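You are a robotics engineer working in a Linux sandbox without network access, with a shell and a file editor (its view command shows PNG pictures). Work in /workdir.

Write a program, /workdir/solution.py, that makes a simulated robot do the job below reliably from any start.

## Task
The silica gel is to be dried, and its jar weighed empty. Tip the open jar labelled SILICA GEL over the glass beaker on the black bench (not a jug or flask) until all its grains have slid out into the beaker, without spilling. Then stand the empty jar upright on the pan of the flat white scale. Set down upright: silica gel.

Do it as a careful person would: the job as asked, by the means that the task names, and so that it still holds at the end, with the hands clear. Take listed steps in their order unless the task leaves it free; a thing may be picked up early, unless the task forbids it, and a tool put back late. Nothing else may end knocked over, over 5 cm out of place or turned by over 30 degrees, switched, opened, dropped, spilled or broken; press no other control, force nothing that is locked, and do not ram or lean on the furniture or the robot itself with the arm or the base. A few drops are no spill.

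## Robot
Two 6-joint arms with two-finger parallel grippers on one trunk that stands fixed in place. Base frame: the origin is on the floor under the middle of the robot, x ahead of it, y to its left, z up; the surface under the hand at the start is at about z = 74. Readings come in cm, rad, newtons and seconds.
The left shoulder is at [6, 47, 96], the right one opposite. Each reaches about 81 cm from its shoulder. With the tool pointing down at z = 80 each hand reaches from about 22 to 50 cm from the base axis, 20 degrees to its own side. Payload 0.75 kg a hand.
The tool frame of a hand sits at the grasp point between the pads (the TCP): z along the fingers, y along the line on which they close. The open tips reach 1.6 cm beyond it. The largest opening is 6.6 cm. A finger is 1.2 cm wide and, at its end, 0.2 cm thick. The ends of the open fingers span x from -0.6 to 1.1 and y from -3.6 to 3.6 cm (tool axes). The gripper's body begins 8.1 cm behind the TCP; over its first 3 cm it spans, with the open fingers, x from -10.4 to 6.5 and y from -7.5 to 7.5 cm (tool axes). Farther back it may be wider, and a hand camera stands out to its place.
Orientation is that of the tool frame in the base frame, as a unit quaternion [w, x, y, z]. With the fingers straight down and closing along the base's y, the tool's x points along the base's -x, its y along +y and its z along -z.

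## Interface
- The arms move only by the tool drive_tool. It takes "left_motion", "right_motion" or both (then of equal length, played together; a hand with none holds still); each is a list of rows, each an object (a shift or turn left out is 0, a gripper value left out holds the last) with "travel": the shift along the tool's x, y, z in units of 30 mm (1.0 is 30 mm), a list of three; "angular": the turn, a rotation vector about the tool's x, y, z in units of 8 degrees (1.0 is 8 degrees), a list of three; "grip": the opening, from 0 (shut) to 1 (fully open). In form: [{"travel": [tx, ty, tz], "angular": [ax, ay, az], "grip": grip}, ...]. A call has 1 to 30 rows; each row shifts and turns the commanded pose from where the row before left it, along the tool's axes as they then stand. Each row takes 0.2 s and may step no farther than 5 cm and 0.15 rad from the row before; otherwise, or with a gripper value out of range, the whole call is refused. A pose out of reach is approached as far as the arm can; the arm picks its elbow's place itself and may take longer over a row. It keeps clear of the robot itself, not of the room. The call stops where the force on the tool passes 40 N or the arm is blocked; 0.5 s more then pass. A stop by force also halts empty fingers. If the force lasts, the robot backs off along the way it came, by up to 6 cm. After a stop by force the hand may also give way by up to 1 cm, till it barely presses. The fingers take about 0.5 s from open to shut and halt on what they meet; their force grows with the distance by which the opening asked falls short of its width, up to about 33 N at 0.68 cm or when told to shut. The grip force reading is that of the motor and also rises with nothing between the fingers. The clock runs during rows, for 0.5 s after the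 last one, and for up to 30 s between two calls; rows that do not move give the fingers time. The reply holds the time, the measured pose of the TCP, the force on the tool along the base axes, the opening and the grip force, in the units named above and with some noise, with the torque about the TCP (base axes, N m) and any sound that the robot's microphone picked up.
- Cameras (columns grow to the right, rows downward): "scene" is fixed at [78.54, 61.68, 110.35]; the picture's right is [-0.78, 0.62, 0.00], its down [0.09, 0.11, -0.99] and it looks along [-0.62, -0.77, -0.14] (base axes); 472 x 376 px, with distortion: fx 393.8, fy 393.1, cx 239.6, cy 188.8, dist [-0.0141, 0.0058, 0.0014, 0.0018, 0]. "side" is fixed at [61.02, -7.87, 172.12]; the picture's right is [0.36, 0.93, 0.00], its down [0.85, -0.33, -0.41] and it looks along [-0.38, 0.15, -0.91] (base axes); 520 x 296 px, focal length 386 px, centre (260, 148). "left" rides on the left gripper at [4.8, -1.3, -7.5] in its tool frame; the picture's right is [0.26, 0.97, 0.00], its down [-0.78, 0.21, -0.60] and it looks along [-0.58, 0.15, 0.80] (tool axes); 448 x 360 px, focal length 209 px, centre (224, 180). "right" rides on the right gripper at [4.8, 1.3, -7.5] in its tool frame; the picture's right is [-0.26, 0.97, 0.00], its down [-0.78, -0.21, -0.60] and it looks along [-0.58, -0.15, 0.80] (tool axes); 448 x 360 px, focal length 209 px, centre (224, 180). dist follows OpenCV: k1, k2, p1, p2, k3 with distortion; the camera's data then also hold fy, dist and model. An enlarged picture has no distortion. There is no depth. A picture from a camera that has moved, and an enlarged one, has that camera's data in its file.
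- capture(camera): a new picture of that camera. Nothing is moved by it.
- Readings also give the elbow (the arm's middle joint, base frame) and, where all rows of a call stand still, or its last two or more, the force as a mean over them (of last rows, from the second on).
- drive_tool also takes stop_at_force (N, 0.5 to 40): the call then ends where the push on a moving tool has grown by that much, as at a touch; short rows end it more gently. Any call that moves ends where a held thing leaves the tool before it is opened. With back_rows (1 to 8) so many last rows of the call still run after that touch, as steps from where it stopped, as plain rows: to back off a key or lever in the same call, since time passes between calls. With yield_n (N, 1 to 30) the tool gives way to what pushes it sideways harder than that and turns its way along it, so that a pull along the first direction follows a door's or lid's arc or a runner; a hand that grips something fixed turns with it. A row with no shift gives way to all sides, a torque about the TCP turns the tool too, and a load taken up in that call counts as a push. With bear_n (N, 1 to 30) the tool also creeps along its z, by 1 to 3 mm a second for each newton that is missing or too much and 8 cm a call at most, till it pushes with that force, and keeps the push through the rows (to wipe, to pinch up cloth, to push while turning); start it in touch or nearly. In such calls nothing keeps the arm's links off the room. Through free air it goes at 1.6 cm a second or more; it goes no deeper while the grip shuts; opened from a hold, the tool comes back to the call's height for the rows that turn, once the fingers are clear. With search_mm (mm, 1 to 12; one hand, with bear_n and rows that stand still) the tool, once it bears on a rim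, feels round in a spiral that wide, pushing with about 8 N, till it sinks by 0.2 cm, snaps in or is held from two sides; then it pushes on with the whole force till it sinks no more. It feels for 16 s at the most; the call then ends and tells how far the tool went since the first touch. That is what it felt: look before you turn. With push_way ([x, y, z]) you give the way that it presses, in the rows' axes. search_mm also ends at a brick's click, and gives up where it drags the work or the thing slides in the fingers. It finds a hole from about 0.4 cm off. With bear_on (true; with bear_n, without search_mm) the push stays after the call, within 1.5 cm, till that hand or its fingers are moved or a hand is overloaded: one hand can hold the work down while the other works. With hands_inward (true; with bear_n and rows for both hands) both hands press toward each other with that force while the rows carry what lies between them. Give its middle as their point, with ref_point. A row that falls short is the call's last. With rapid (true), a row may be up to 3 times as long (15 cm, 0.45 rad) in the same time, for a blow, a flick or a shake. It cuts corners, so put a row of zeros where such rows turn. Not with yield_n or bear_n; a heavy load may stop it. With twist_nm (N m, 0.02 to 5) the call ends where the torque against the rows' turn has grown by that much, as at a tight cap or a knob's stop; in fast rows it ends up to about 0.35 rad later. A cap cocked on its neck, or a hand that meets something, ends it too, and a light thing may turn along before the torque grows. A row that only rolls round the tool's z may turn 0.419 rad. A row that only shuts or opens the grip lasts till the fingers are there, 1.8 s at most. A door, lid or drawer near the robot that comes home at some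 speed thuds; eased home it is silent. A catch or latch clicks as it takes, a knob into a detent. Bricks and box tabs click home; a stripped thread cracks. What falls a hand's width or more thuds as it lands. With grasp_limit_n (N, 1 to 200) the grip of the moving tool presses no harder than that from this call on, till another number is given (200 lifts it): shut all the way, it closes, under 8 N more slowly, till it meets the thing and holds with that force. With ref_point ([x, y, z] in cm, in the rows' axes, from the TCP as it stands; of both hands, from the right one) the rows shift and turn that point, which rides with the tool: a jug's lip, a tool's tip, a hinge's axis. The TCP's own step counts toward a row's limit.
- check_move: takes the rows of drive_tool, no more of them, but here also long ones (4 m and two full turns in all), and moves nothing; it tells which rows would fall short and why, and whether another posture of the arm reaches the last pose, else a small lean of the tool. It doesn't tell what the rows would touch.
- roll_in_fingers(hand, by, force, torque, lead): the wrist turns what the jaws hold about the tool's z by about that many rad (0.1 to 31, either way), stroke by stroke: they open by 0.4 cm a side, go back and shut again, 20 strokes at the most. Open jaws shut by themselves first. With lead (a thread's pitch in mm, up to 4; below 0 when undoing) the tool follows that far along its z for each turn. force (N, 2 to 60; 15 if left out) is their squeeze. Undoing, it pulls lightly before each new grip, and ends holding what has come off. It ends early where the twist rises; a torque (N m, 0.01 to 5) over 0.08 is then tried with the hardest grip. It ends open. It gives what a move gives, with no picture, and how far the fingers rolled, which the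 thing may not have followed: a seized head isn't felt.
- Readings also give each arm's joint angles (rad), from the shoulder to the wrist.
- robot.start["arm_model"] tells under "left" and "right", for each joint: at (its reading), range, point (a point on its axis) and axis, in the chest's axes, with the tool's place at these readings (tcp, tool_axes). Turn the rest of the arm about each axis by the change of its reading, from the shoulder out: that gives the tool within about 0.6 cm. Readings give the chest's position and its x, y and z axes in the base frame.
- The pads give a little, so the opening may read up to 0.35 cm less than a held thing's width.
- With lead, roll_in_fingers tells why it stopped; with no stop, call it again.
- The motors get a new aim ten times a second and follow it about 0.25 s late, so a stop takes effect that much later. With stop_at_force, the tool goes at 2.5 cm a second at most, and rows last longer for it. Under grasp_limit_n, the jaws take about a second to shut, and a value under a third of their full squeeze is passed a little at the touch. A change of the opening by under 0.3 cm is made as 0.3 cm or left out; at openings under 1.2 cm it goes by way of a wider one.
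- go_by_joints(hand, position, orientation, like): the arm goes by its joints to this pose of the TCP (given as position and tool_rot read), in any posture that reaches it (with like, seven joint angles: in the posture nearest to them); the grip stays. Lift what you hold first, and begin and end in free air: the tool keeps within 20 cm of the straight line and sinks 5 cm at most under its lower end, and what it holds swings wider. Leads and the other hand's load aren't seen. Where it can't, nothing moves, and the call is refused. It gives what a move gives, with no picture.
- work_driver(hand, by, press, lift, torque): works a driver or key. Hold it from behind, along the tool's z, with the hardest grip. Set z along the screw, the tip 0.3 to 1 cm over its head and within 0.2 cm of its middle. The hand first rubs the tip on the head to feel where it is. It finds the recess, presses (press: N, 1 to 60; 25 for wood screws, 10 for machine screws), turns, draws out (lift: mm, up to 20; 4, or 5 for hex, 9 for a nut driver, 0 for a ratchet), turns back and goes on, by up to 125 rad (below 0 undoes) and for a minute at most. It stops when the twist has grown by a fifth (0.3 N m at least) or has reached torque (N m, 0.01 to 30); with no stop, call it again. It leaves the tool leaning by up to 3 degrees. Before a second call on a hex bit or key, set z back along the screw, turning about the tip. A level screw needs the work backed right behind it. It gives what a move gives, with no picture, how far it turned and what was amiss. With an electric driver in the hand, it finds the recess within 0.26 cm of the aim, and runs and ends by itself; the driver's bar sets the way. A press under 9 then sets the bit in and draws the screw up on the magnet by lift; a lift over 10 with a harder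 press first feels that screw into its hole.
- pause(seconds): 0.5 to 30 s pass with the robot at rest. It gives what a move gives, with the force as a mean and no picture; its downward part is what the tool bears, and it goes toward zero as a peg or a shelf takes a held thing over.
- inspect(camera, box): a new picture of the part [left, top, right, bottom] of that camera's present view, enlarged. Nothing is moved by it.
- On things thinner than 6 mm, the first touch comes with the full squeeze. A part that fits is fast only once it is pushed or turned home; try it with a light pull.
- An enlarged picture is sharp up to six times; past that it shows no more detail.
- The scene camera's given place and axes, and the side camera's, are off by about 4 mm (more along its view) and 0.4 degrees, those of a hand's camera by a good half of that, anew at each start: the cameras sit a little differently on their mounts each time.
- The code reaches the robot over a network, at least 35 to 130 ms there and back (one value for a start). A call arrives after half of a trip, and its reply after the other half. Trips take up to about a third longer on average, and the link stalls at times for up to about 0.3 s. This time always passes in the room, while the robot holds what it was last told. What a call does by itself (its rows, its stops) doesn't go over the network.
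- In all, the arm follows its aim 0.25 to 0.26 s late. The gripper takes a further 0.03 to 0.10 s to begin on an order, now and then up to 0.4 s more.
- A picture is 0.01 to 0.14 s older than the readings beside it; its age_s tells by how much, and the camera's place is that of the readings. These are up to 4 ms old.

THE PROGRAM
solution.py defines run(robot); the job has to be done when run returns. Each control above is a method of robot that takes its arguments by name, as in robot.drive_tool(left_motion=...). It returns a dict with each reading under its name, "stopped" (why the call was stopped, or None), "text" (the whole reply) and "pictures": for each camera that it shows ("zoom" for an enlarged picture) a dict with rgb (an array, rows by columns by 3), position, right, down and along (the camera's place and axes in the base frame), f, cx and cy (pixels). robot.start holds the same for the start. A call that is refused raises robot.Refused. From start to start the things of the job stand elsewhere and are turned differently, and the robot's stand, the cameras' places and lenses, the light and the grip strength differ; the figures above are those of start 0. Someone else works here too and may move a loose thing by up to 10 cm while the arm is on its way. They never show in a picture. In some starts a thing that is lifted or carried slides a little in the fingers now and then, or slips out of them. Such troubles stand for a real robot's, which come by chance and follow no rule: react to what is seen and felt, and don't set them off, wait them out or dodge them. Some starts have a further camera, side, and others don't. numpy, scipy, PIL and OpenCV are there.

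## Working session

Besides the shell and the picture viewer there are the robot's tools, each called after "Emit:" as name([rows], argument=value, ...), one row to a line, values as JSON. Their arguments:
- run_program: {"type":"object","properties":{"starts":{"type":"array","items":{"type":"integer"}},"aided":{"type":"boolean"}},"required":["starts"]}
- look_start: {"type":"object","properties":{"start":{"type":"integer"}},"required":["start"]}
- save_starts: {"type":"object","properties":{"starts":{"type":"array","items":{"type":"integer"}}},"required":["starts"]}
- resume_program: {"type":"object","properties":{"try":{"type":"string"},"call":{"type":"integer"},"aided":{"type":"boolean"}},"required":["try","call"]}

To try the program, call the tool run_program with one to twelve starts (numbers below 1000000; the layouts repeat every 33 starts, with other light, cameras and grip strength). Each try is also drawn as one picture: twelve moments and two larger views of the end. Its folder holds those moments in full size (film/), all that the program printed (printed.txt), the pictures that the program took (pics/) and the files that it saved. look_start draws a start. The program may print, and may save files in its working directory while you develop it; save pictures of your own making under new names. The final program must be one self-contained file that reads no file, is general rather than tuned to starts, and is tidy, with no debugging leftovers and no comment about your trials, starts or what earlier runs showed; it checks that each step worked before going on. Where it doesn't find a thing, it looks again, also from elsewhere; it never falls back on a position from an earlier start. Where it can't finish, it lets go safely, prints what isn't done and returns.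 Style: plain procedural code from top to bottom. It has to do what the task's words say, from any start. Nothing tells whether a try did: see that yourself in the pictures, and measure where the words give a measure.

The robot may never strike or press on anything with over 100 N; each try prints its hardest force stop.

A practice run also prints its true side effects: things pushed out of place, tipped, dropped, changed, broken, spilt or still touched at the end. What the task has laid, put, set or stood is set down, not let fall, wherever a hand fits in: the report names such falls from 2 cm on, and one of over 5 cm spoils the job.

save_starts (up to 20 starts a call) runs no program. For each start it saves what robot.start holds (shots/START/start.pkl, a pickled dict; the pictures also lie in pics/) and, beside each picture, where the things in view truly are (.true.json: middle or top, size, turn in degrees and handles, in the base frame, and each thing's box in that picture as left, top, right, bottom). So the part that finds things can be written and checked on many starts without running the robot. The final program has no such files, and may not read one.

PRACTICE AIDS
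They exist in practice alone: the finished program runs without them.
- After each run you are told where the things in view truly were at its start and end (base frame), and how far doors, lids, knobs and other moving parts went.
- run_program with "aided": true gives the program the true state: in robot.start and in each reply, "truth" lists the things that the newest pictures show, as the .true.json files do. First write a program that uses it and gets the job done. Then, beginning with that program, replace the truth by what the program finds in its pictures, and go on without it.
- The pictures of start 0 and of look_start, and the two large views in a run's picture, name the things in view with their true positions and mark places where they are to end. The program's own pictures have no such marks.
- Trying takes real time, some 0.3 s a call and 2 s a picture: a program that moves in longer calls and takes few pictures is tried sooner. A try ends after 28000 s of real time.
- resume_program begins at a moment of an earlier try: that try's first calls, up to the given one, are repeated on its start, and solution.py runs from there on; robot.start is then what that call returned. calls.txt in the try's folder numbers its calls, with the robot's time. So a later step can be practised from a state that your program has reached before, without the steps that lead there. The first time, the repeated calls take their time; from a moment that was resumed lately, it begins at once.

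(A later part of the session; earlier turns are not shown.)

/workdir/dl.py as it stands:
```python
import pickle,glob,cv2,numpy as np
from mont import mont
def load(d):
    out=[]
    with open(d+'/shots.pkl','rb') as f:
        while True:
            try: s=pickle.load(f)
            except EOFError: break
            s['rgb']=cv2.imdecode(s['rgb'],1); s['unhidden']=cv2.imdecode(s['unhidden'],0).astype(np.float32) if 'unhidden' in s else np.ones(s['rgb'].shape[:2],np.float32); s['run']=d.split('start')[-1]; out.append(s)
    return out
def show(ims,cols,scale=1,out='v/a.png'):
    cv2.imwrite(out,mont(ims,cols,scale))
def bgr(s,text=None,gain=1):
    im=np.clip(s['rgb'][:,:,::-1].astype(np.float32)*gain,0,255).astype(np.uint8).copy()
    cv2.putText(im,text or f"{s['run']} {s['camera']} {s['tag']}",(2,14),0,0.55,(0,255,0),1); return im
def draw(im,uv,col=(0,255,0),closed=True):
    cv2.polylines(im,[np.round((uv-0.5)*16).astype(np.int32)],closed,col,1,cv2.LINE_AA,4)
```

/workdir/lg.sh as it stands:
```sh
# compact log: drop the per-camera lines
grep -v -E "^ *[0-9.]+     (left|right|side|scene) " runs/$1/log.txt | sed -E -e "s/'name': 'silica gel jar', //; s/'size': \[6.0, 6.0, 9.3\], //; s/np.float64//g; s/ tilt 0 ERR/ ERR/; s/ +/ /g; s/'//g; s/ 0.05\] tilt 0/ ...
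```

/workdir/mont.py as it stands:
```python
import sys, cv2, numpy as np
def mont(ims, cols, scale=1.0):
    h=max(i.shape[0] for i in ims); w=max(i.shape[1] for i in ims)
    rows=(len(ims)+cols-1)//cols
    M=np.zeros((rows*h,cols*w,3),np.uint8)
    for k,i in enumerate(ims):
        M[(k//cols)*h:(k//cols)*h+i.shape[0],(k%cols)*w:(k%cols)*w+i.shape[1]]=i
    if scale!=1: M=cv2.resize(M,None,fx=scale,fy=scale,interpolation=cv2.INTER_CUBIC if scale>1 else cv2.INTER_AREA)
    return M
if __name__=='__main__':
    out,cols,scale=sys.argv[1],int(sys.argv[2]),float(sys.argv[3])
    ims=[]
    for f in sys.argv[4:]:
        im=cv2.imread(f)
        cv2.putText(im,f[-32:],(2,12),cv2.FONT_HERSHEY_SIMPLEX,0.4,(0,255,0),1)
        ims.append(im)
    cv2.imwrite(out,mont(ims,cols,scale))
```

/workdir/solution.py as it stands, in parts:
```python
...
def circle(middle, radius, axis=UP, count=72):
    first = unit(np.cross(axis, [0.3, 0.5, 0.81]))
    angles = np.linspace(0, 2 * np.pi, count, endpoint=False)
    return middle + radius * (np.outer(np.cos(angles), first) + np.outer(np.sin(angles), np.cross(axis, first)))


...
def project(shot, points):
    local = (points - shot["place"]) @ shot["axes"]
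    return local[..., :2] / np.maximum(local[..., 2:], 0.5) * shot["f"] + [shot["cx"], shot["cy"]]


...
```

```bash
cd /workdir && sh lg.sh 023_start1555 150 | grep -v -E "held - |SEARCH| down |scale|way in.*True" | cut -c1-140 | awk '$1<152' | cut -c1-125; echo ....; awk '$1>=205 && $1<250' runs/023_start1555/log.txt | cut -c1-120 | head -50; awk '$1>=276 && $1<285' runs/023_start1555/log.txt | cut -c1-150 | head -24
```

```text
 4.6 = jar 2.48 [48.8 3.36 78.65] ERR [-0.1 0.26]
 4.6 = beaker 2.09 [44.08 18.07 78.75] ERR [0.18 0.17]
 11.6 = jar 2.59 [48.86 3.17 78.65] ERR [-0.04 0.07]
 11.6 = beaker 2.31 [44.11 17.94 78.75] ERR [0.21 0.04]
 15.6 = jar 2.72 [48.74 3.37 78.65] ERR [-0.16 0.27]
 15.6 = beaker 1.54 [44.05 18.13 78.75] ERR [0.15 0.23]
 15.6 grip left [26. 55.] 4.63 True offsets [ 0.81 0.23 0.01 -2.66 0.3 -0.78]
 21.7 = jar 2.77 [48.69 3.42 78.65] ERR [-0.21 0.32]
 21.7 = beaker 0.8 [43.99 18.17 78.75] ERR [0.09 0.27]
 24.7 = jar 2.78 [48.67 3.43 78.65] ERR [-0.23 0.33]
 24.7 = beaker 0.79 [43.96 18.18 78.75] ERR [0.06 0.28]
 32.6 gap 5.7 {centre: [48.9, 2.9, 78.7], yaw: 88.0, tilt: 0, foot_top_z: [74.0, 83.3]}
 36.6 = held 0.73 [40.33 2. 98.95] tilt 3 ERR [-2.27 -0.1 8.45] tilt 23 in hand [-6.66 -0. -5.95] [28.17 -0.74]
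 46.6 = held 0.0 [46.05 20.99 94.77] tilt 1 ERR [-1.35 0.89 8.67] tilt 23 in hand [-6.66 -0. -5.95] [28.17 -0.74]
 46.6 goal None
 49.9 = held 0.78 [46.12 21.51 86.77] tilt 7 ERR [-1.18 1.31 0.97] tilt 23 in hand [ 0.16 0.11 -2.78] [34.98 -1.07]
 49.9 goal {place: array([48., 30., 74.]), pitch: (0.610491291513649), foot: array([6.46, 0.25, 1.63]), lean: (0.0), swerve: 
 52.2 SURPRISED beaker [(right, (0.66), 44, array([41.13, 18.46, 83.91]))]
 52.2 = beaker 0.0 [44.07 18.02 78.75] ERR [ 2.97 -1.08]
 52.2 = beaker 0.65 [41.53 19.78 78.75] ERR [0.43 0.68]
 56.2 = held 2.42 [48.79 29.47 83.68] tilt 11 ERR [-0.41 0.47 0.18] tilt 16 in hand [ 1.15 0.05 -1.71] [44.98 -0.88]
 63.7 = held 1.69 [48.08 29.91 80.7 ] tilt 4 ERR [-0.12 0.31 0.2 ] tilt 5 in hand [ 1.12 0.04 -1.64] [49.34 -1.04]
 70.7 open [ 0.23 -0.1 -0.02] {centre: [48.3, 29.8, 78.6], yaw: 43.0, tilt: 0, foot_top_z: [74.0, 83.3]}
 75.1 left {centre: [48.3, 29.8, 78.6], yaw: 43.0, tilt: 0, foot_top_z: [74.0, 83.3]}
 77.0 = jar 1.61 [48.31 29.82 78.65] ERR [0.01 0.02]
 77.0 = beaker 2.27 [41.12 19.38 78.75] ERR [0.02 0.28]
 81.6 = jar 1.86 [48.13 29.92 78.65] ERR [-0.17 0.12]
 81.6 = beaker 2.31 [40.99 19.31 78.75] ERR [-0.11 0.21]
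 81.6 grip left [45. -0.] 0.24 False offsets [ 0.98 -0.15 -0.07 -2.72 0.86 -0.29]
 85.3 = jar 1.9 [48.13 29.95 78.65] ERR [-0.17 0.15]
 85.3 = beaker 1.38 [40.98 19.32 78.75] ERR [-0.12 0.22]
 88.0 = jar 1.9 [48.09 29.95 78.65] ERR [-0.21 0.15]
 88.0 = beaker 0.71 [40.97 19.32 78.75] ERR [-0.13 0.22]
 95.3 gap 5.83 {centre: [48.3, 29.7, 78.7], yaw: 43.0, tilt: 0, foot_top_z: [74.0, 83.3]}
 99.5 = held 2.74 [42.66 32.25 94.46] tilt 1 ERR [-0.14 0.05 0.06] tilt 1 in hand [-2.56 0.02 -2.44] [46.91 0.17]
 99.5 goal {place: array([44., 30., 74.]), pitch: (0.8187778382219513), foot: array([ 2.7 , -0. , 3.19]), lean: (0.0), swerve
 99.5 refused
104.8 = beaker 1.34 [40.93 19.35 78.75] ERR [-0.17 0.25]
108.3 = held 1.86 [44.14 29.94 84.73] tilt 2 ERR [-0.06 -0.06 0.13] tilt 2 in hand [-2.79 0.08 -2.41] [47.13 -0.24]
115.7 = held 1.84 [43.82 29.93 80.85] tilt 1 ERR [-0.18 0.13 0.05] tilt 2 in hand [-2.62 0.05 -2.46] [46.75 -0.54]
122.8 open [ 0.24 0. -0.1 ] {centre: [44.8, 29.7, 78.6], yaw: 25.0, tilt: 0, foot_top_z: [74.0, 83.3]}
127.2 left {centre: [44.8, 29.7, 78.6], yaw: 25.0, tilt: 0, foot_top_z: [74.0, 83.3]}
130.8 = jar 1.56 [44.49 29.88 78.65] ERR [-0.31 0.18]
130.8 = beaker 2.33 [40.96 19.37 78.75] ERR [-0.14 0.27]
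135.1 = jar 1.85 [44.51 29.91 78.65] ERR [-0.29 0.21]
135.1 = beaker 2.23 [40.98 19.34 78.75] ERR [-0.12 0.24]
135.1 grip left [26. 15.] 4.4 True offsets [ 0.89 0.04 -0.01 -2.57 0.72 0.28]
140.7 = jar 1.87 [44.57 29.96 78.65] ERR [-0.23 0.26]
140.7 = beaker 1.46 [40.98 19.34 78.75] ERR [-0.12 0.24]
143.9 = jar 1.89 [44.54 29.97 78.65] ERR [-0.26 0.27]
143.9 = beaker 1.49 [40.96 19.35 78.75] ERR [-0.14 0.25]
151.4 gap 5.78 {centre: [45.0, 30.1, 78.7], yaw: 25.0, tilt: 0, foot_top_z: [74.0, 83.4]}
....
205.5   t 205.5 stopped in row 16 (left hand): the held thing left the tool; the commanded pose is now the measured one 
211.3   SEARCH jar
211.3     scene jar nothing 0.45 16.0 0.55
211.3     scene jar nothing 0.53 8.16 0.54
211.3     left jar nothing 0.65 8.26 1.14
211.3     right jar fit 0.88 surprise 0.17 [41.45 30.25 81.75]
211.3   = jar 0.88 [41.45 30.26 78.65] tilt 0 ERR [-0.25  0.26  0.05] tilt 0
211.3     left jar nothing 0.58 16.0 1.08
211.3     scene jar nothing 0.34 16.0 0.52
211.3     right jar nothing None 16.0 0.48
211.3     left jar nothing 0.5 16.0 1.49
211.3     scene jar nothing None 16.0 0.58
211.3     right jar nothing None 16.0 0.67
211.3     left jar nothing None 16.0 1.8
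211.3     scene jar nothing 0.6 16.0 0.55
211.3     scene jar nothing 0.21 8.16 0.55
211.3     left jar nothing 0.65 8.26 1.14
211.3     right jar fit 0.87 surprise 0.12 [41.43 30.16 81.8 ]
211.3   = jar 0.87 [41.45 30.28 78.65] tilt 0 ERR [-0.25  0.28  0.05] tilt 0
211.3     left jar nothing 0.61 16.0 1.27
221.1   SEARCH jar
221.1     scene jar nothing 0.45 16.0 0.55
221.1     scene jar nothing 0.49 8.16 0.54
221.1     left jar nothing 0.58 8.31 1.4
221.1     right jar fit 0.89 surprise 0.44 [41.37 29.87 81.93]
221.1   = jar 0.89 [41.41 30.1  78.65] tilt 0 ERR [-0.29  0.1   0.05] tilt 0
221.1     left jar nothing 0.55 16.0 1.33
221.1     scene jar nothing 0.34 16.0 0.52
221.1     right jar nothing 0.39 16.0 0.48
221.1     left jar nothing 0.4 16.0 1.82
221.1     scene jar nothing None 16.0 0.58
221.1     right jar nothing None 16.0 0.67
221.1     left jar nothing None 16.0 2.35
221.1     scene jar nothing 0.6 16.0 0.55
221.1     scene jar nothing 0.49 8.16 0.55
221.1     left jar nothing 0.6 8.31 1.41
221.1     right jar fit 0.89 surprise 0.26 [41.39 29.96 81.9 ]
221.1   = jar 0.89 [41.44 30.21 78.65] tilt 0 ERR [-0.26  0.21  0.05] tilt 0
221.1     left jar nothing 0.56 16.0 1.61
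234.5   SEARCH jar
234.5     scene jar nothing 0.44 16.0 0.55
234.5     scene jar nothing 0.49 8.16 0.55
234.5     left jar nothing 0.64 8.34 1.26
234.5     right jar fit 0.71 surprise 0.25 [40.27 30.95 82.57]
234.5   = jar 0.71 [40.56 31.03 78.65] tilt 0 ERR [-1.14  1.03  0.05] tilt 0
234.5     left jar nothing 0.58 16.0 1.23
234.5     scene jar nothing 0.34 16.0 0.52
234.5     right jar nothing 0.42 16.0 2.46
234.5     left jar nothing 0.5 16.0 1.73
234.5     scene jar nothing None 16.0 0.58
276.8   t 276.8 stopped in row 7 (left hand): the held thing left the tool; the commanded pose is now the measured one ['stopped in row 7 (left hand):
276.8     scene held nothing None 3.79 5.16
276.8     right held nothing 0.54 3.81 5.17
276.8     left held nothing -0.15 3.72 5.13
276.8   = held 0.0 [41.34 30.11 85.32] tilt 1 ERR [-0.06 -0.09  5.12] tilt 24 in hand [-3.13  0.   -1.54] [26.08  0.  ]
278.6 down 6.0 [ 0.15 -0.14  0.65] [0.6, -2.7, 6.5] [74.3, 85.9] 26
278.6     scene held nothing None 3.79 5.17
278.6     right held nothing 0.63 3.81 5.17
278.6     left held nothing -0.17 3.72 5.13
278.6   = held 0.0 [41.57 29.95 85.3 ] tilt 1 ERR [-0.23 -0.05  5.2 ] tilt 26 in hand [-3.13  0.   -1.54] [26.08  0.  ]
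280.8 down 5.25 [ 0.34 -0.11  0.47] [-9.9, 2.4, 11.3] [73.4, 84.8] 23
282.0 down 4.5 [ 0.5  -0.24  1.25] [-5.6, 5.6, 25.3] [73.4, 84.8] 22
282.0     scene held nothing None 3.79 5.17
282.0     right held nothing 0.63 3.81 5.17
282.0     left held nothing -1.12 3.72 5.13
282.0   = held 0.0 [41.91 29.85 84.4 ] tilt 2 ERR [ 0.11 -0.15  5.3 ] tilt 22 in hand [-3.13  0.   -1.54] [26.08  0.  ]
284.4   t 284.4 stopped in row 4 (left hand): the force on the tool passed its limit at 40 N (the readings are from after the stop); the commanded pos
284.4 down 3.75 [ 0.77 -0.46  1.75] [-0.5, 1.8, -6.5] [73.5, 84.7] 21
284.4     scene held nothing -0.11 3.79 5.17
284.4     right held nothing 0.49 3.82 5.17
284.4     left held nothing -0.29 3.72 5.13
284.4   = held 0.0 [42.18 29.63 84.15] tilt 3 ERR [ 0.18 -0.27  5.05] tilt 21 in hand [-3.13  0.   -1.54] [26.08  0.  ]
```

```bash
cd /workdir && cat > t3.py <<'EOF'
from dl import *
import importlib.util,sys,itertools
sp=importlib.util.spec_from_file_location('sol','solution.py'); M=importlib.util.module_from_spec(sp); sp.loader.exec_module(M)
ims=[]; C={}
for a in sys.argv[2:]:
    d,tag,t,*n=a.split(':')
    if d not in C: C[d]=load('runs/'+d)
    for s in [s for s in C[d] if s['tag']==tag and abs(s['t']-float(t))<0.06][:int(n[0]) if n else 4]:
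        f=s.get('found'); im=bgr(s,f"{s['run']} {t} {s['camera']} {f[2] if f else 0:.2f}",1.2); R=3.45 if tag=='beaker' else 2.39
        if tag=='beaker': im[s['unhidden']==0]=(im[s['unhidden']==0]*0.7+np.array([60,0,60])).astype(np.uint8)
        if 'middle' in s: draw(im,M.project(s,M.circle(s['middle'],R,s['axis'])),(0,255,255))
        if f: draw(im,M.project(s,M.circle(f[0],R,f[1])),(0,255,0))
        ims.append(cv2.resize(im,(360,284),interpolation=cv2.INTER_AREA))
show(ims,int(sys.argv[1]))
EOF
python3 t3.py 3 023_start1555:held:36.6 023_start1555:held:276.8 023_start1555:jar:211.3:3 023_start3882:beaker:16.7:3; grep -n "finger_gap\|gap" runs/023_start1555/calls.txt | head -5; head -5 runs/023_start1555/calls.txt
```

```text
1 2.2 s go_by_joints
2 4.6 s go_by_joints
3 4.6 s inspect
4 5.0 s inspect
5 5.3 s inspect
```

```bash
cd /workdir; ls; cat build.sh; wc -l src/*.py; cat src/a_head.py src/dev_note.py src/b_motion.py
```

```text
anchor.py
base.py
build.sh
cal.pkl
core.py
dl.py
endshow.py
ev.pkl
evplan.py
evring.py
evshow.py
exp1.py
exp2.py
fitcal.py
kin.py
lg.sh
lib.py
lsstarts.py
mont.py
pairs.pkl
pics
runs
sfm.pkl
sfm.py
shots
solution.py
src
src_v14
start0
t.py
t2.py
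t3.py
v
cd /workdir; cat src/a_head.py src/dev_note.py src/b_motion.py src/c_camera.py src/d_vision.py src/e_bench.py src/f_track.py src/g_job.py > solution.py
[ -n "$1" ] && echo "$1" >> solution.py
python3 -m pyflakes solution.py 2>/dev/null; python3 -c "import ast;ast.parse(open('solution.py').read())"
  153 src/a_head.py
   95 src/b_motion.py
   83 src/c_camera.py
  174 src/d_vision.py
   22 src/dev_note.py
  101 src/e_bench.py
  168 src/f_track.py
  406 src/g_job.py
   27 src/x_collect.py
 1229 total
"""Pour the silica gel from its jar into the beaker, then stand the jar on the scale.

Lengths are in cm and angles in rad, in the base frame unless a name says otherwise.
"""
import cv2
import numpy as np
from scipy.ndimage import distance_transform_edt, map_coordinates
from scipy.optimize import least_squares
from scipy.spatial.transform import Rotation
from scipy.special import ndtr

rad = np.radians
UP = np.array([0.0, 0.0, 1.0])
ZERO = np.zeros(3)

# The things. The jar is known by the blue ring on its neck, the beaker by its rim.
BENCH = 74.0
JAR_RADIUS, JAR_HEIGHT, MOUTH_RADIUS = 3.0, 9.3, 2.25
RING_RADIUS, RING_HEIGHT = 2.39, 7.7
RIM_RADIUS, RIM_HEIGHT = 3.45, 9.5
SCALE_LENGTH, SCALE_WIDTH, SCALE_HEIGHT, PAN_SHIFT = 22.0, 17.0, 1.8, 1.8
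CLUTTER_HEIGHT = 4.5
GRIP_HEIGHT = 4.4

# Where the hands can work: patches that are searched for jar and beaker, and a map of the bench.
PATCHES, PATCH_RADIUS = [(48, 11), (48, -10), (48, 32)], 16.0
SCALE_FARTHEST = 52.0
MAP_STEP = 0.5
MAP = np.mgrid[10:70:MAP_STEP, -50:50:MAP_STEP]

# The robot.
HANDS = ("left", "right")
SIDE = {"left": -1, "right": 1}
SHOULDER = {"left": np.array([6.0, 47.0, 96.0]), "right": np.array([6.0, -47.0, 96.0])}
UPPER_ARM, FOREARM, HAND_LENGTH, ELBOW_KINK = np.hypot(30, 6), 30.0, 19.97, np.arctan2(30, 6)
TOOL_IN_WRIST = np.array([[0.0, 0, 1], [0, 1, 0], [-1, 0, 0]])
JOINT_LOW = np.array([-3.0, -1.75, 0.45, -2.95, -1.75, -3.02])
JOINT_HIGH = np.array([3.0, 1.19, 3.0, 2.95, 2.1, 3.02])
JOINT_SAG = rad([0, 1.15, 0.27, 0, 0.25, 0])
JOINT_FRICTION = rad([0.25, 0.9, 0.5, 0, 0.45, 0.5])
PLATFORM_EDGE, PLATFORM_TOP = 18.0, 83.3
# Boxes round the fingers, rail, cameras and wrist: x from, x to, half width, z from, z to (tool axes).
HAND_BOXES = [(-0.8, 1.2, 4.0, -1.5, 1.7), (-2.2, 2.2, 6.0, -8.0, -4.0), (-3.3, 2.4, 7.5, -11.2, -8.0),
              (3.5, 6.6, 2.6, -9.5, -8.0), (-11.0, -3.0, 2.5, -14.0, -8.1), (-3.5, 3.0, 3.2, -24.0, -11.0)]
HAND_POINTS = np.array([(x, y, z) for x0, x1, w, z0, z1 in HAND_BOXES for x in np.linspace(x0, x1, 3)
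                        for y in np.linspace(-w, w, 5) for z in np.linspace(z0, z1, 2 + int((z1 - z0) / 4))])
CUBE = np.array([(x, y, z) for x in (-1, 1) for y in (-1, 1) for z in (-1, 1)])

# What is estimated from the pictures: joint offsets, camera errors, where jar and beaker stand, and
# how the jar sits in the hand (its ring in tool axes, its pitch and its lean toward a finger).
SLOT = {"left": slice(0, 6), "right": slice(6, 12), "left camera": slice(12, 18), "right camera": slice(18, 24),
        "scene camera": slice(24, 30), "side camera": slice(30, 36), "jar": slice(36, 38), "beaker": slice(38, 40),
        "held": slice(40, 45)}
FIRST_SPREAD = np.r_[np.tile(rad([2.5, 2.5, 2.5, 3, 4, 3]), 2), np.tile([0.22] * 3 + [rad(0.25)] * 3, 2),
                     np.tile([0.4, 0.4, 0.7] + [rad(0.4)] * 3, 2), [3.0] * 4, [1.0, 0.1, 1.0, 0.12, 0.03]]
OFFSET_DRIFT = rad(0.3)
SURPRISE = 25.0

# The way in to a standing jar, as distances behind and above the place of the grip. It begins above all things.
WAY_IN = [(6.0, 16.0), (6.0, 10.0), (4.5, 6.5), (3.3, 1.5), (0.0, 0.0)]
GRIP_PITCHES = rad([26, 32, 45])
LEANS = rad([0, 3, -3, 6, -6, 10, 14])
POUR_TILT = rad(155)
MOST_ROUNDS, MOST_POURS = 16, 3


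# ---------------------------------------------------------------- geometry

def unit(v):
    return v / np.linalg.norm(v)


def about(axis, angle):
    """Rotation matrix about the x, y or z axis (0, 1 or 2)."""
    i, j = (axis + 1) % 3, (axis + 2) % 3
    turn = np.eye(3)
    turn[i, i] = turn[j, j] = np.cos(angle)
    turn[j, i] = np.sin(angle)
    turn[i, j] = -np.sin(angle)
    return turn


def turned(vector):
    return Rotation.from_rotvec(vector).as_matrix()


def circle(middle, radius, axis=UP, count=72):
    first = unit(np.cross(axis, [0.3, 0.5, 0.81]))
    angles = np.linspace(0, 2 * np.pi, count, endpoint=False)
    return middle + radius * (np.outer(np.cos(angles), first) + np.outer(np.sin(angles), np.cross(axis, first)))


def above(place, height):
    return np.array([place[0], place[1], BENCH + height])


def forward(hand, joints):
    """Place and axes of the tool at these six joint angles."""
    side = SIDE[hand]
    base = about(2, side * joints[0])
    fore = base @ about(1, joints[1] + joints[2] - np.pi / 2)
    axes = fore @ about(0, side * joints[3]) @ about(1, joints[4]) @ about(0, side * joints[5]) @ TOOL_IN_WRIST
    elbow = SHOULDER[hand] + UPPER_ARM * (base @ about(1, joints[1] - ELBOW_KINK))[:, 0]
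    return elbow + FOREARM * fore[:, 0] + HAND_LENGTH * axes[:, 2], axes


def inverse(hand, place, axes, bent):
    """Joint angles for a tool pose, or None. The wrist is bent down (1), up (-1) or in the arm's plane (0)."""
    wrist = place - HAND_LENGTH * axes[:, 2] - SHOULDER[hand]
    out, far = np.hypot(wrist[0], wrist[1]), np.linalg.norm(wrist)
    if not 5 < far < UPPER_ARM + FOREARM:
        return None
    heading = np.arctan2(wrist[1], wrist[0])
    rise = np.arctan2(wrist[2], out) + np.arccos((UPPER_ARM ** 2 + far ** 2 - FOREARM ** 2) / (2 * UPPER_ARM * far))
    slope = -np.arctan2(wrist[2] - UPPER_ARM * np.sin(rise), out - UPPER_ARM * np.cos(rise))
    rest = (about(2, heading) @ about(1, slope)).T @ axes @ TOOL_IN_WRIST.T
    twist = np.arctan2(bent * rest[1, 0], -bent * rest[2, 0]) if bent else 0.0
    rest = about(0, -twist) @ rest
    bend = np.arctan2(-rest[2, 0], rest[0, 0])
    rest = about(1, -bend) @ rest
    side, lift = SIDE[hand], ELBOW_KINK - rise
    return np.array([side * heading, lift, slope + np.pi / 2 - lift, side * twist, bend,
                     side * np.arctan2(rest[2, 1], rest[1, 1])])


def heading_to(hand, place):
    return np.arctan2(place[1] - SHOULDER[hand][1], place[0] - SHOULDER[hand][0])


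def tool_axes(yaw, pitch, roll):
    """At pitch 0 the fingers lie level; at roll 0 they close level, with the hand's camera below them."""
    return about(2, yaw) @ about(1, pitch) @ about(0, roll) @ TOOL_IN_WRIST


def posture(arm, target, pitch, roll=0.0, swerve=0.0, point=ZERO):
    """Joint readings that bring a point of the tool to the target, or None if it is out of reach.

    The fingers point away from the shoulder, turned from that by swerve about the vertical.
    """
    hand, place = arm["hand"], target
    for _ in range(5):
        axes = tool_axes(heading_to(hand, place) + swerve, pitch, roll)
        place = target - axes @ point
    joints = inverse(hand, place, axes, 0 if swerve == 0 else 1 if pitch > rad(55) else -1)
    if joints is None:
        return None
    joints = joints - arm["offset"]
    return joints if np.all((joints > JOINT_LOW) & (joints < JOINT_HIGH)) else None


def pose(arm, joints=None):
    """True pose of the tool, as far as the joints' offsets are known."""
    return forward(arm["hand"], (arm["joints"] if joints is None else joints) + arm["offset"])


import pickle, time
np.set_printoptions(precision=2, suppress=True, linewidth=220)
DEV = {'log': None, 'truth': {}, 'shots': [], 't': 0}
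def note(*a, quiet=False, reply=None):
    if reply is not None:
        DEV['t'] = reply['time_s']; DEV['reply'] = reply
        for t in reply.get('truth') or []: DEV['truth'][t['name']] = t
        if not a[2] and not a[3]: return
    if DEV['log'] is None: DEV['log'] = open('log.txt', 'w')
    print('%5.1f' % DEV['t'], *[round(float(x), 2) if isinstance(x, (float, np.floating)) else x for x in a], file=DEV['log'], flush=True)
def keep(shot, tag, **k):
    if shot is None: return
    s = dict(shot, tag=tag, t=DEV['t'], truth=dict(DEV['truth']), **k); s['rgb'] = cv2.imencode('.png', s['rgb'])[1]
    s['unhidden'] = cv2.imencode('.png', s['unhidden'].astype(np.uint8))[1]
    with open('shots.pkl', 'ab') as f: pickle.dump(s, f)
DEV['hide'] = []
def report(world, thing, good):
    m, a = expected(world, thing); t = DEV['truth'].get('lab beaker' if thing == 'beaker' else 'silica gel jar')
    c = m - a * (4.75 if thing == 'beaker' else 3.05)
    note('  =', thing, good, c, 'tilt %.0f' % np.degrees(np.arccos(a[2])), *(('ERR', c - t['centre'], 'tilt', t['tilt']) if t else ()), *(('in hand', world['state'][40:43], np.degrees(world['state'][43:45])) if thing == 'held' else ()))


# ---------------------------------------------------------------- moving

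def read(world, reply):
    for hand, arm in world["arms"].items():
        joints = np.delete(reply[hand + "_joint angles"], 2)
        world["spread"][SLOT[hand], SLOT[hand]] += np.diag(OFFSET_DRIFT ** 2 * abs(joints - arm.get("joints", joints)))
        arm.update(joints=joints, gap=reply[hand + "_finger_gap"], elbow=np.array(reply[hand + "_elbow"]))
    note('  t', reply['time_s'], reply['stopped'] or '', [l for l in reply['text'].split('\n') if not l.startswith(('left', 'right', 'chest', 'time'))], quiet=True, reply=reply)  # dev


def aim_for(arm, joints, before):
    """What to command so that the soft joints come to rest at these readings."""
    arm["way"] = np.where(abs(joints - before) > 0.0012, np.sign(joints - before), arm["way"])
    return joints + np.where(arm["way"] > 0, arm["lag"][0], arm["lag"][1])


def learn_lag(arm, before):
    """A joint that has moved shows its lag; one that sticks shows that its lag is at least as large."""
    lag = arm["aim"] - arm["joints"]
    for j in (0, 1, 2, 4, 5):
        way, known = arm["way"][j], arm["lag"][int(arm["way"][j] < 0)]
        if abs(lag[j]) < 0.08 and ((arm["joints"][j] - before[j]) * way > 0.004 or (lag[j] - known[j]) * way > 0):
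            known[j] = lag[j]


def glide(world, arm, path, step=1.5, turn=0.08, learn=True):
    """Drive in short rows through a list of joint postures, less those that are None. Tells whether the arm got through."""
    hand, rows = arm["hand"], []
    before = last = arm["joints"]
    for joints in (joints for joints in path if joints is not None):
        aim, last = aim_for(arm, joints, last), joints
        (place, axes), (end, end_axes) = forward(hand, arm["aim"]), forward(hand, aim)
        angle = Rotation.from_matrix(axes.T @ end_axes).magnitude()
        count = 1 + int(max(np.linalg.norm(end - place) / step, angle / turn, abs(aim - arm["aim"]).max() / 0.14))
        for k in range(1, count + 1):
            end, end_axes = forward(hand, arm["aim"] + (aim - arm["aim"]) * k / count)
            rows.append({"travel": (axes.T @ (end - place) / 3).tolist(),
                         "angular": (Rotation.from_matrix(axes.T @ end_axes).as_rotvec() / rad(8)).tolist()})
            place, axes = end, end_axes
        arm["aim"] = aim
    for first in range(0, len(rows), 30):
        reply = world["robot"].drive_tool(**{hand + "_motion": rows[first:first + 30]})
        read(world, reply)
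        if reply["stopped"]:
            arm["aim"] = arm["joints"]
            return False
    if learn:
        learn_lag(arm, before)
    return True


def settle(world, arm, joints, step=1.0):
    """Glide to a posture and make up once for what is missing. Gives the distance that remains."""
    for _ in range(2):
        through = glide(world, arm, [joints], step)
        miss = np.linalg.norm(pose(arm)[0] - pose(arm, joints)[0])
        if miss < 0.15 or miss > 1.2 or not through:
            break
    return miss


def swing(world, arm, joints):
    """Go to a posture by the joints, through free air."""
    before = arm["joints"]
    aim = aim_for(arm, joints, before)
    place, axes = forward(arm["hand"], aim)
    try:
        reply = world["robot"].go_by_joints(hand=arm["hand"], position=place.tolist(), like=np.insert(aim, 2, 0).tolist(),
                                            orientation=np.roll(Rotation.from_matrix(axes).as_quat(), 1).tolist())
    except world["robot"].Refused:
        note('refused')  # dev
        return glide(world, arm, [joints], 2.5, 0.12)
    read(world, reply)
    arm["aim"] = arm["joints"] if reply["stopped"] else aim
    learn_lag(arm, before)
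    return not reply["stopped"]


def rise(world, arm):
    """Lift an empty hand from the shoulder."""
    glide(world, arm, [arm["joints"] - [0, 0.15, 0, 0, 0, 0]])


def set_grip(world, arm, opening):
    read(world, world["robot"].drive_tool(**{arm["hand"] + "_motion": [{"grip": opening}]}))


def park(world, arm):
    """Put a hand out of the way, where its camera overlooks the bench."""
    side = SIDE[arm["hand"]]
    joints = posture(arm, np.array([33.0, -34.0 * side, BENCH + 36]), rad(68), 0, side * rad(40))
    if abs(joints - arm["joints"]).max() > 0.2:
        swing(world, arm, joints)
```

```bash
cd /workdir; cat src/c_camera.py src/d_vision.py
```

```text
# ---------------------------------------------------------------- cameras

def camera_axes(picture):
    return np.array([picture["right"], picture["down"], picture["along"]], float).T


def placed(world, shot):
    """The shot with its camera where it truly is, as far as the errors of mount and joints are known."""
    name = shot["camera"]
    error = world["state"][SLOT[name + " camera"]]
    place, axes = shot["read place"] + shot["read axes"] @ error[:3], shot["read axes"] @ turned(error[3:])
    if name in HANDS:
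        (read_place, read_axes), (true_place, true_axes) = forward(name, shot["joints"]), pose(world["arms"][name], shot["joints"])
        turn = true_axes @ read_axes.T
        place, axes = true_place + turn @ (place - read_place), turn @ axes
    return dict(shot, place=place, axes=axes)


def as_shot(world, name, picture):
    shot = {key: picture[key] for key in ("rgb", "f", "cx", "cy")}
    shot.update({"camera": name, "read place": np.array(picture["position"], float), "read axes": camera_axes(picture),
                 "joints": world["arms"][name]["joints"] if name in HANDS else None})
    return placed(world, shot)


def project(shot, points):
    local = (points - shot["place"]) @ shot["axes"]
    return local[..., :2] / np.maximum(local[..., 2:], 0.5) * shot["f"] + [shot["cx"], shot["cy"]]


def depth(shot, point):
    return (point - shot["place"]) @ shot["axes"][:, 2]


def whole_view(world, name):
    """The camera's present view, without taking a picture."""
    first = world["first shots"][name]
    if name not in HANDS:
        return placed(world, first)
    joints = world["arms"][name]["joints"]
    (first_place, first_axes), (place, axes) = forward(name, first["joints"]), forward(name, joints)
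    turn = axes @ first_axes.T
    return placed(world, {**first, "joints": joints, "read axes": turn @ first["read axes"],
                          "read place": place + turn @ (first["read place"] - first_place)})


def unhidden(world, shot, point):
    """A mask of the picture: 0 where an arm or the held jar may hide things at the depth of this point, else 1."""
    parts = []
    for hand, arm in world["arms"].items():
        place, axes = pose(arm)
        if hand != shot["camera"]:
            parts += [place + (CUBE * [x1 - x0, 2 * w, z1 - z0] + [x0 + x1, 0, z0 + z1]) / 2 @ axes.T for x0, x1, w, z0, z1 in HAND_BOXES]
            parts += [np.vstack([end + 3.2 * CUBE, arm["elbow"] + 3.2 * CUBE]) for end in (place - HAND_LENGTH * axes[:, 2], SHOULDER[hand])]
    if world["holder"]:
        ring, axis = expected(world, "held")
        parts.append(np.vstack([circle(ring + (height - RING_HEIGHT) * axis, radius + 0.3, axis, 24) for height, radius
                                in ((-0.3, JAR_RADIUS), (RING_HEIGHT - 0.8, JAR_RADIUS), (JAR_HEIGHT + 0.3, MOUTH_RADIUS))]))
    mask = np.ones(shot["rgb"].shape[:2], np.float32)
    for points in parts:
        if 1 < depth(shot, points).min() < depth(shot, point) + RIM_RADIUS:
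            cv2.fillConvexPoly(mask, cv2.convexHull(project(shot, points).astype(np.int32)), 0)
    return mask


def zoom(world, name, box, middle):
    shot = as_shot(world, name, world["robot"].inspect(camera=name, box=box)["pictures"]["zoom"])
    return dict(shot, box=box, unhidden=unhidden(world, shot, middle))


def look(world, name, middle, radius, axis=UP, thickness=1.5):
    """An enlarged picture of a disc in the room, or None if this camera doesn't have it in view."""
    view = whole_view(world, name)
    if depth(view, middle) < 3:
        return None
    size = np.array(view["rgb"].shape[1::-1])
    pixels = project(view, np.vstack([circle(middle + k * axis, radius, axis, 24) for k in (-thickness, thickness)]))
    low, high = np.clip(pixels.min(0), 0, size), np.clip(pixels.max(0), 0, size)
    if (high - low).min() < max(12, 3.5 * view["f"] / depth(view, middle)):
        return None
    return zoom(world, name, [int(v) for v in (*low, *high)], middle)


# ---------------------------------------------------------------- finding circles in a picture

def blurred(image, sigma):
    return cv2.GaussianBlur(image, (0, 0), max(sigma, 0.6))


def sample(image, pixels):
    return map_coordinates(image, [pixels[..., 1] - 0.5, pixels[..., 0] - 0.5], order=1)


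def blueness(shot):
    """How blue each pixel is once the colour cast is taken out: 0 for grey, about 0.5 for the ring."""
    colour = blurred(shot["rgb"].astype(np.float32), 0.8) + 1
    lit = colour[(colour.min(2) > 20) & (colour.max(2) < 245)][::7]
    if len(lit) > 100:
        colour = colour / np.median(lit / lit.mean(1, keepdims=True), 0).astype(np.float32)
    return (colour[..., 2] - colour[..., 0]) / (colour[..., 2] + colour[..., 0] + 12)


def ring_in_view(shot, middle, axis):
    """Which points of the ring are not behind the jar's own glass."""
    points = circle(middle, RING_RADIUS, axis)
    rays = shot["place"] - points
    rays /= np.linalg.norm(rays, axis=1, keepdims=True)
    way = points[:, None] + rays[:, None] * np.linspace(0.2, 6, 24)[:, None] - middle
    height = way @ axis
    out = np.linalg.norm(way - height[..., None] * axis, axis=2)
    inside = (height < JAR_HEIGHT - RING_HEIGHT) & (out < np.interp(height, [-0.85, -0.27], [JAR_RADIUS, MOUTH_RADIUS]))
    return ~inside.any(1)


def candidates(shot, middle, axis, across, along):
    """Places to try: a disc round the middle, on a few levels along the axis."""
    step = max(0.25, across / 55)
    first = unit(np.cross(axis, [0.3, 0.5, 0.81]))
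    a, b = np.mgrid[-across:across + 0.01:step, -across:across + 0.01:step]
    disc = (a[..., None] * first + b[..., None] * np.cross(axis, first))[np.hypot(a, b) <= across]
    count = int(along / max(0.25, 0.035 * abs((shot["place"] - middle) @ axis)) + 0.5)
    return [middle + disc + level * axis for level in (np.linspace(-along, along, 2 * count + 1) if count else [0])]


def best_candidate(levels, score):
    scores = [score(level) for level in levels]
    k = int(np.argmax([s.max() for s in scores]))
    return levels[k][scores[k].argmax()]


def find_ring(shot, middle, axis, across, along):
    """Middle and axis of the jar's ring near an expected place, with how well it fits (0 to 1), or None."""
    blue = blueness(shot)
    scale = shot["f"] / depth(shot, middle)
    mask = np.clip((blue - 0.06) / 0.12, 0, 1)
    line = blurred(mask, 0.12 * scale) - blurred(mask, 0.6 * scale)
    outline = circle(ZERO, RING_RADIUS, axis)[ring_in_view(shot, middle, axis)][::2]
    if len(outline) < 5:
        return None
    start = best_candidate(candidates(shot, middle, axis, across, along),
                           lambda places: sample(line, project(shot, places[:, None] + outline)).mean(1))
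    fit, reach = np.r_[start, ZERO], max(across, along)
    # Where the picture is dark, a finger may hide the ring.
    grey = shot["rgb"].max(2)
    open_view = np.where(grey < 0.45 * np.percentile(grey, 95), 0.2, 1.0)
    for blur in (0.3, 0.15, 0.08):
        points = circle(fit[:3], RING_RADIUS, turned(fit[3:]) @ axis)
        scale = shot["f"] / depth(shot, fit[:3])
        if scale < 0:
            return None
        width, soft = 0.14 * shot["f"] / depth(shot, points), np.hypot(blur * scale, 1.0)
        strength = np.where(ring_in_view(shot, fit[:3], turned(fit[3:]) @ axis), 1.0, 0.25)
        band = np.zeros(blue.shape, np.uint8)
        cv2.polylines(band, [project(shot, points).astype(np.int32)], True, 1, int((0.6 + 4 * blur) * scale) + 3)
        rows, columns = np.nonzero(band)
        skip = max(1, len(rows) // 1200)
        rows, columns = rows[::skip], columns[::skip]
        values = blue[rows, columns]
        if (values > 0.12).sum() < 20:
            return None
        seen = blurred(np.clip(1.6 * blue / np.median(values[values > 0.12]) - 0.3, 0, 1), blur * scale)[rows, columns]

        def misfit(x):
            ends = project(shot, circle(x[:3], RING_RADIUS, turned(x[3:]) @ axis))
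            edge = np.roll(ends, -1, 0) - ends
            dx, dy = columns[:, None] + 0.5 - ends[:, 0], rows[:, None] + 0.5 - ends[:, 1]
            part = np.clip((dx * edge[:, 0] + dy * edge[:, 1]) / (edge ** 2).sum(1), 0, 1)
            gap = np.hypot(dx - part * edge[:, 0], dy - part * edge[:, 1]) - width
            drawn = 0
            for level in np.unique(strength):
                nearest = np.where(strength == level, gap, np.inf).argmin(1)
                near = gap[np.arange(len(gap)), nearest]
                drawn = np.maximum(drawn, level * (ndtr(-near / soft) - ndtr((-near - 2 * width[nearest]) / soft)))
            return (drawn - seen) * np.where(drawn > seen, open_view[rows, columns], 1)

        fit = least_squares(lambda x: np.r_[misfit(x) * 30 / np.sqrt(len(rows)), x[3:] / 0.12, (x[:3] - middle) / (0.45 * reach)],
                            fit, x_scale=[1, 1, 1, 0.2, 0.2, 0.2], max_nfev=12, ftol=1e-4).x
    return fit[:3], turned(fit[3:]) @ axis, 1 - (misfit(fit) ** 2).sum() / (seen ** 2).sum()


def edge_field(shot, scale, reach):
    """Two images that give, at twice its angle, how clearly each pixel lies on a line or an edge."""
    grey = blurred(np.log(shot["rgb"].astype(np.float32).mean(2) + 25), 0.035 * scale)
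    dy, dx = np.gradient(grey)
    xx, yy, xy = (blurred(image, max(1.0, reach * scale)) for image in (dx * dx, dy * dy, dx * dy))
    total = xx + yy + 3 * np.percentile(xx + yy, 35) + 1e-6
    return shot["unhidden"] * (xx - yy) / total, shot["unhidden"] * 2 * xy / total


def along_edges(shot, field, points):
    """For each point of closed curves, how well an edge in the picture runs along them (-1 to 1)."""
    pixels = project(shot, points)
    way = np.roll(pixels, -1, -2) - np.roll(pixels, 1, -2)
    dx, dy = way[..., 0], way[..., 1]
    return (sample(field[0], pixels) * (dy * dy - dx * dx) - sample(field[1], pixels) * 2 * dx * dy) / (dx * dx + dy * dy + 1e-9)


def rim_score(shot, field, points):
    """How well closed curves follow edges (up to 1); hidden stretches count against a curve only in part."""
    return along_edges(shot, field, points).mean(-1) / (0.35 + 0.65 * sample(shot["unhidden"], project(shot, points)).mean(-1))


def find_rim(shot, middle, axis, across, along, jar):
    """Middle and axis of the beaker's rim near an expected place, with how much of it shows (0 to 1)."""
    scale = shot["f"] / depth(shot, middle)
    field = edge_field(shot, scale, 0.14)
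    outline = circle(ZERO, RIM_RADIUS, axis, 36)
    start = best_candidate(candidates(shot, middle, axis, across, along),
                           lambda places: rim_score(shot, field, places[:, None] + outline)
                           - (np.linalg.norm(places[:, :2] - jar, axis=1) < 5.5))
    fit = np.r_[start, ZERO]
    grey = np.log(shot["rgb"].astype(np.float32).mean(2) + 25)
    for reach in (0.45, 0.3):
        scale = shot["f"] / max(depth(shot, fit[:3]), 3)
        pixels = project(shot, circle(fit[:3], RIM_RADIUS, turned(fit[3:]) @ axis, 144))
        normal = (np.roll(pixels, -1, 0) - np.roll(pixels, 1, 0)) @ [[0, 1], [-1, 0]]
        normal /= np.linalg.norm(normal, axis=1, keepdims=True) + 1e-9
        steps = np.linspace(-reach, reach, 25) * scale
        strip = sample(grey, pixels[:, None] + normal[:, None] * steps[:, None])
        strip = sum(np.roll(strip, k, 0) for k in range(-2, 3))
        energy = np.gradient(strip, axis=1) ** 2 * np.hanning(27)[1:-1] + 1e-9
        marks = pixels + normal * ((energy @ steps) / energy.sum(1))[:, None]
        weight = np.clip(along_edges(shot, field, circle(fit[:3], RIM_RADIUS, turned(fit[3:]) @ axis, 144)), 0.02, 1)

        def misfit(x):
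            off = ((project(shot, circle(x[:3], RIM_RADIUS, turned(x[3:]) @ axis, 144)) - marks) * normal).sum(1)
            return np.r_[off * weight / scale / 0.2, x[3:] / 0.04, (x[:3] - start) / (0.1 * depth(shot, start))]

        fit = least_squares(misfit, fit, x_scale=[1, 1, 1, 0.2, 0.2, 0.2], loss="soft_l1", f_scale=0.4, max_nfev=15).x
    axis = turned(fit[3:]) @ axis
    return fit[:3], axis, rim_score(shot, field, circle(fit[:3], RIM_RADIUS, axis, 144))


def grain_area(shots, foot, axis, aside):
    """The area in cm2 of fine pattern at the held jar's foot that two pictures of the hand's camera share.

    Grains stay with the jar while the room behind its glass shifts, and they have edges in all directions.
    """
    step, margin = 0.025, 16
    height, width = np.mgrid[-1.2:1.8:step, -2.8:2.8:step]
    pixels = project(shots[0], foot + height[..., None] * axis + width[..., None] * aside)
    inside = np.zeros(shots[0]["rgb"].shape[:2], np.float32)
    heap = np.vstack([circle(foot + level * axis, JAR_RADIUS - 0.6, axis) for level in (0.3, 1.4)])
    cv2.fillConvexPoly(inside, cv2.convexHull(project(shots[0], heap).astype(np.int32)), 1)
    first, second = (np.dstack(np.gradient(blurred(sample(np.log(shot["rgb"].astype(np.float32).mean(2) + 25), pixels), 1.5)))
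                     for shot in shots)
    first, second = (slope / np.maximum(1, np.linalg.norm(slope, axis=2, keepdims=True) / 0.015) for slope in (first, second))
    first = (first * sample(cv2.erode(inside, np.ones((15, 15)), borderValue=0), pixels)[..., None])[margin:-margin, margin:-margin]
    column, row = cv2.minMaxLoc(cv2.matchTemplate(second, first, cv2.TM_CCORR))[3]
    second = second[row:row + first.shape[0], column:column + first.shape[1]]
    shared = np.linalg.norm(first - second, axis=2) < 0.25 * np.linalg.norm(first + second, axis=2)
    dy, dx = shared * np.moveaxis(first + second, 2, 0) / 2
    xx, yy, xy = (blurred(image, 6) for image in (dx * dx, dy * dy, dx * dy))
    weakest = (xx + yy) / 2 - np.hypot((xx - yy) / 2, xy)
    return (weakest > 0.004 ** 2).sum() * step ** 2
```

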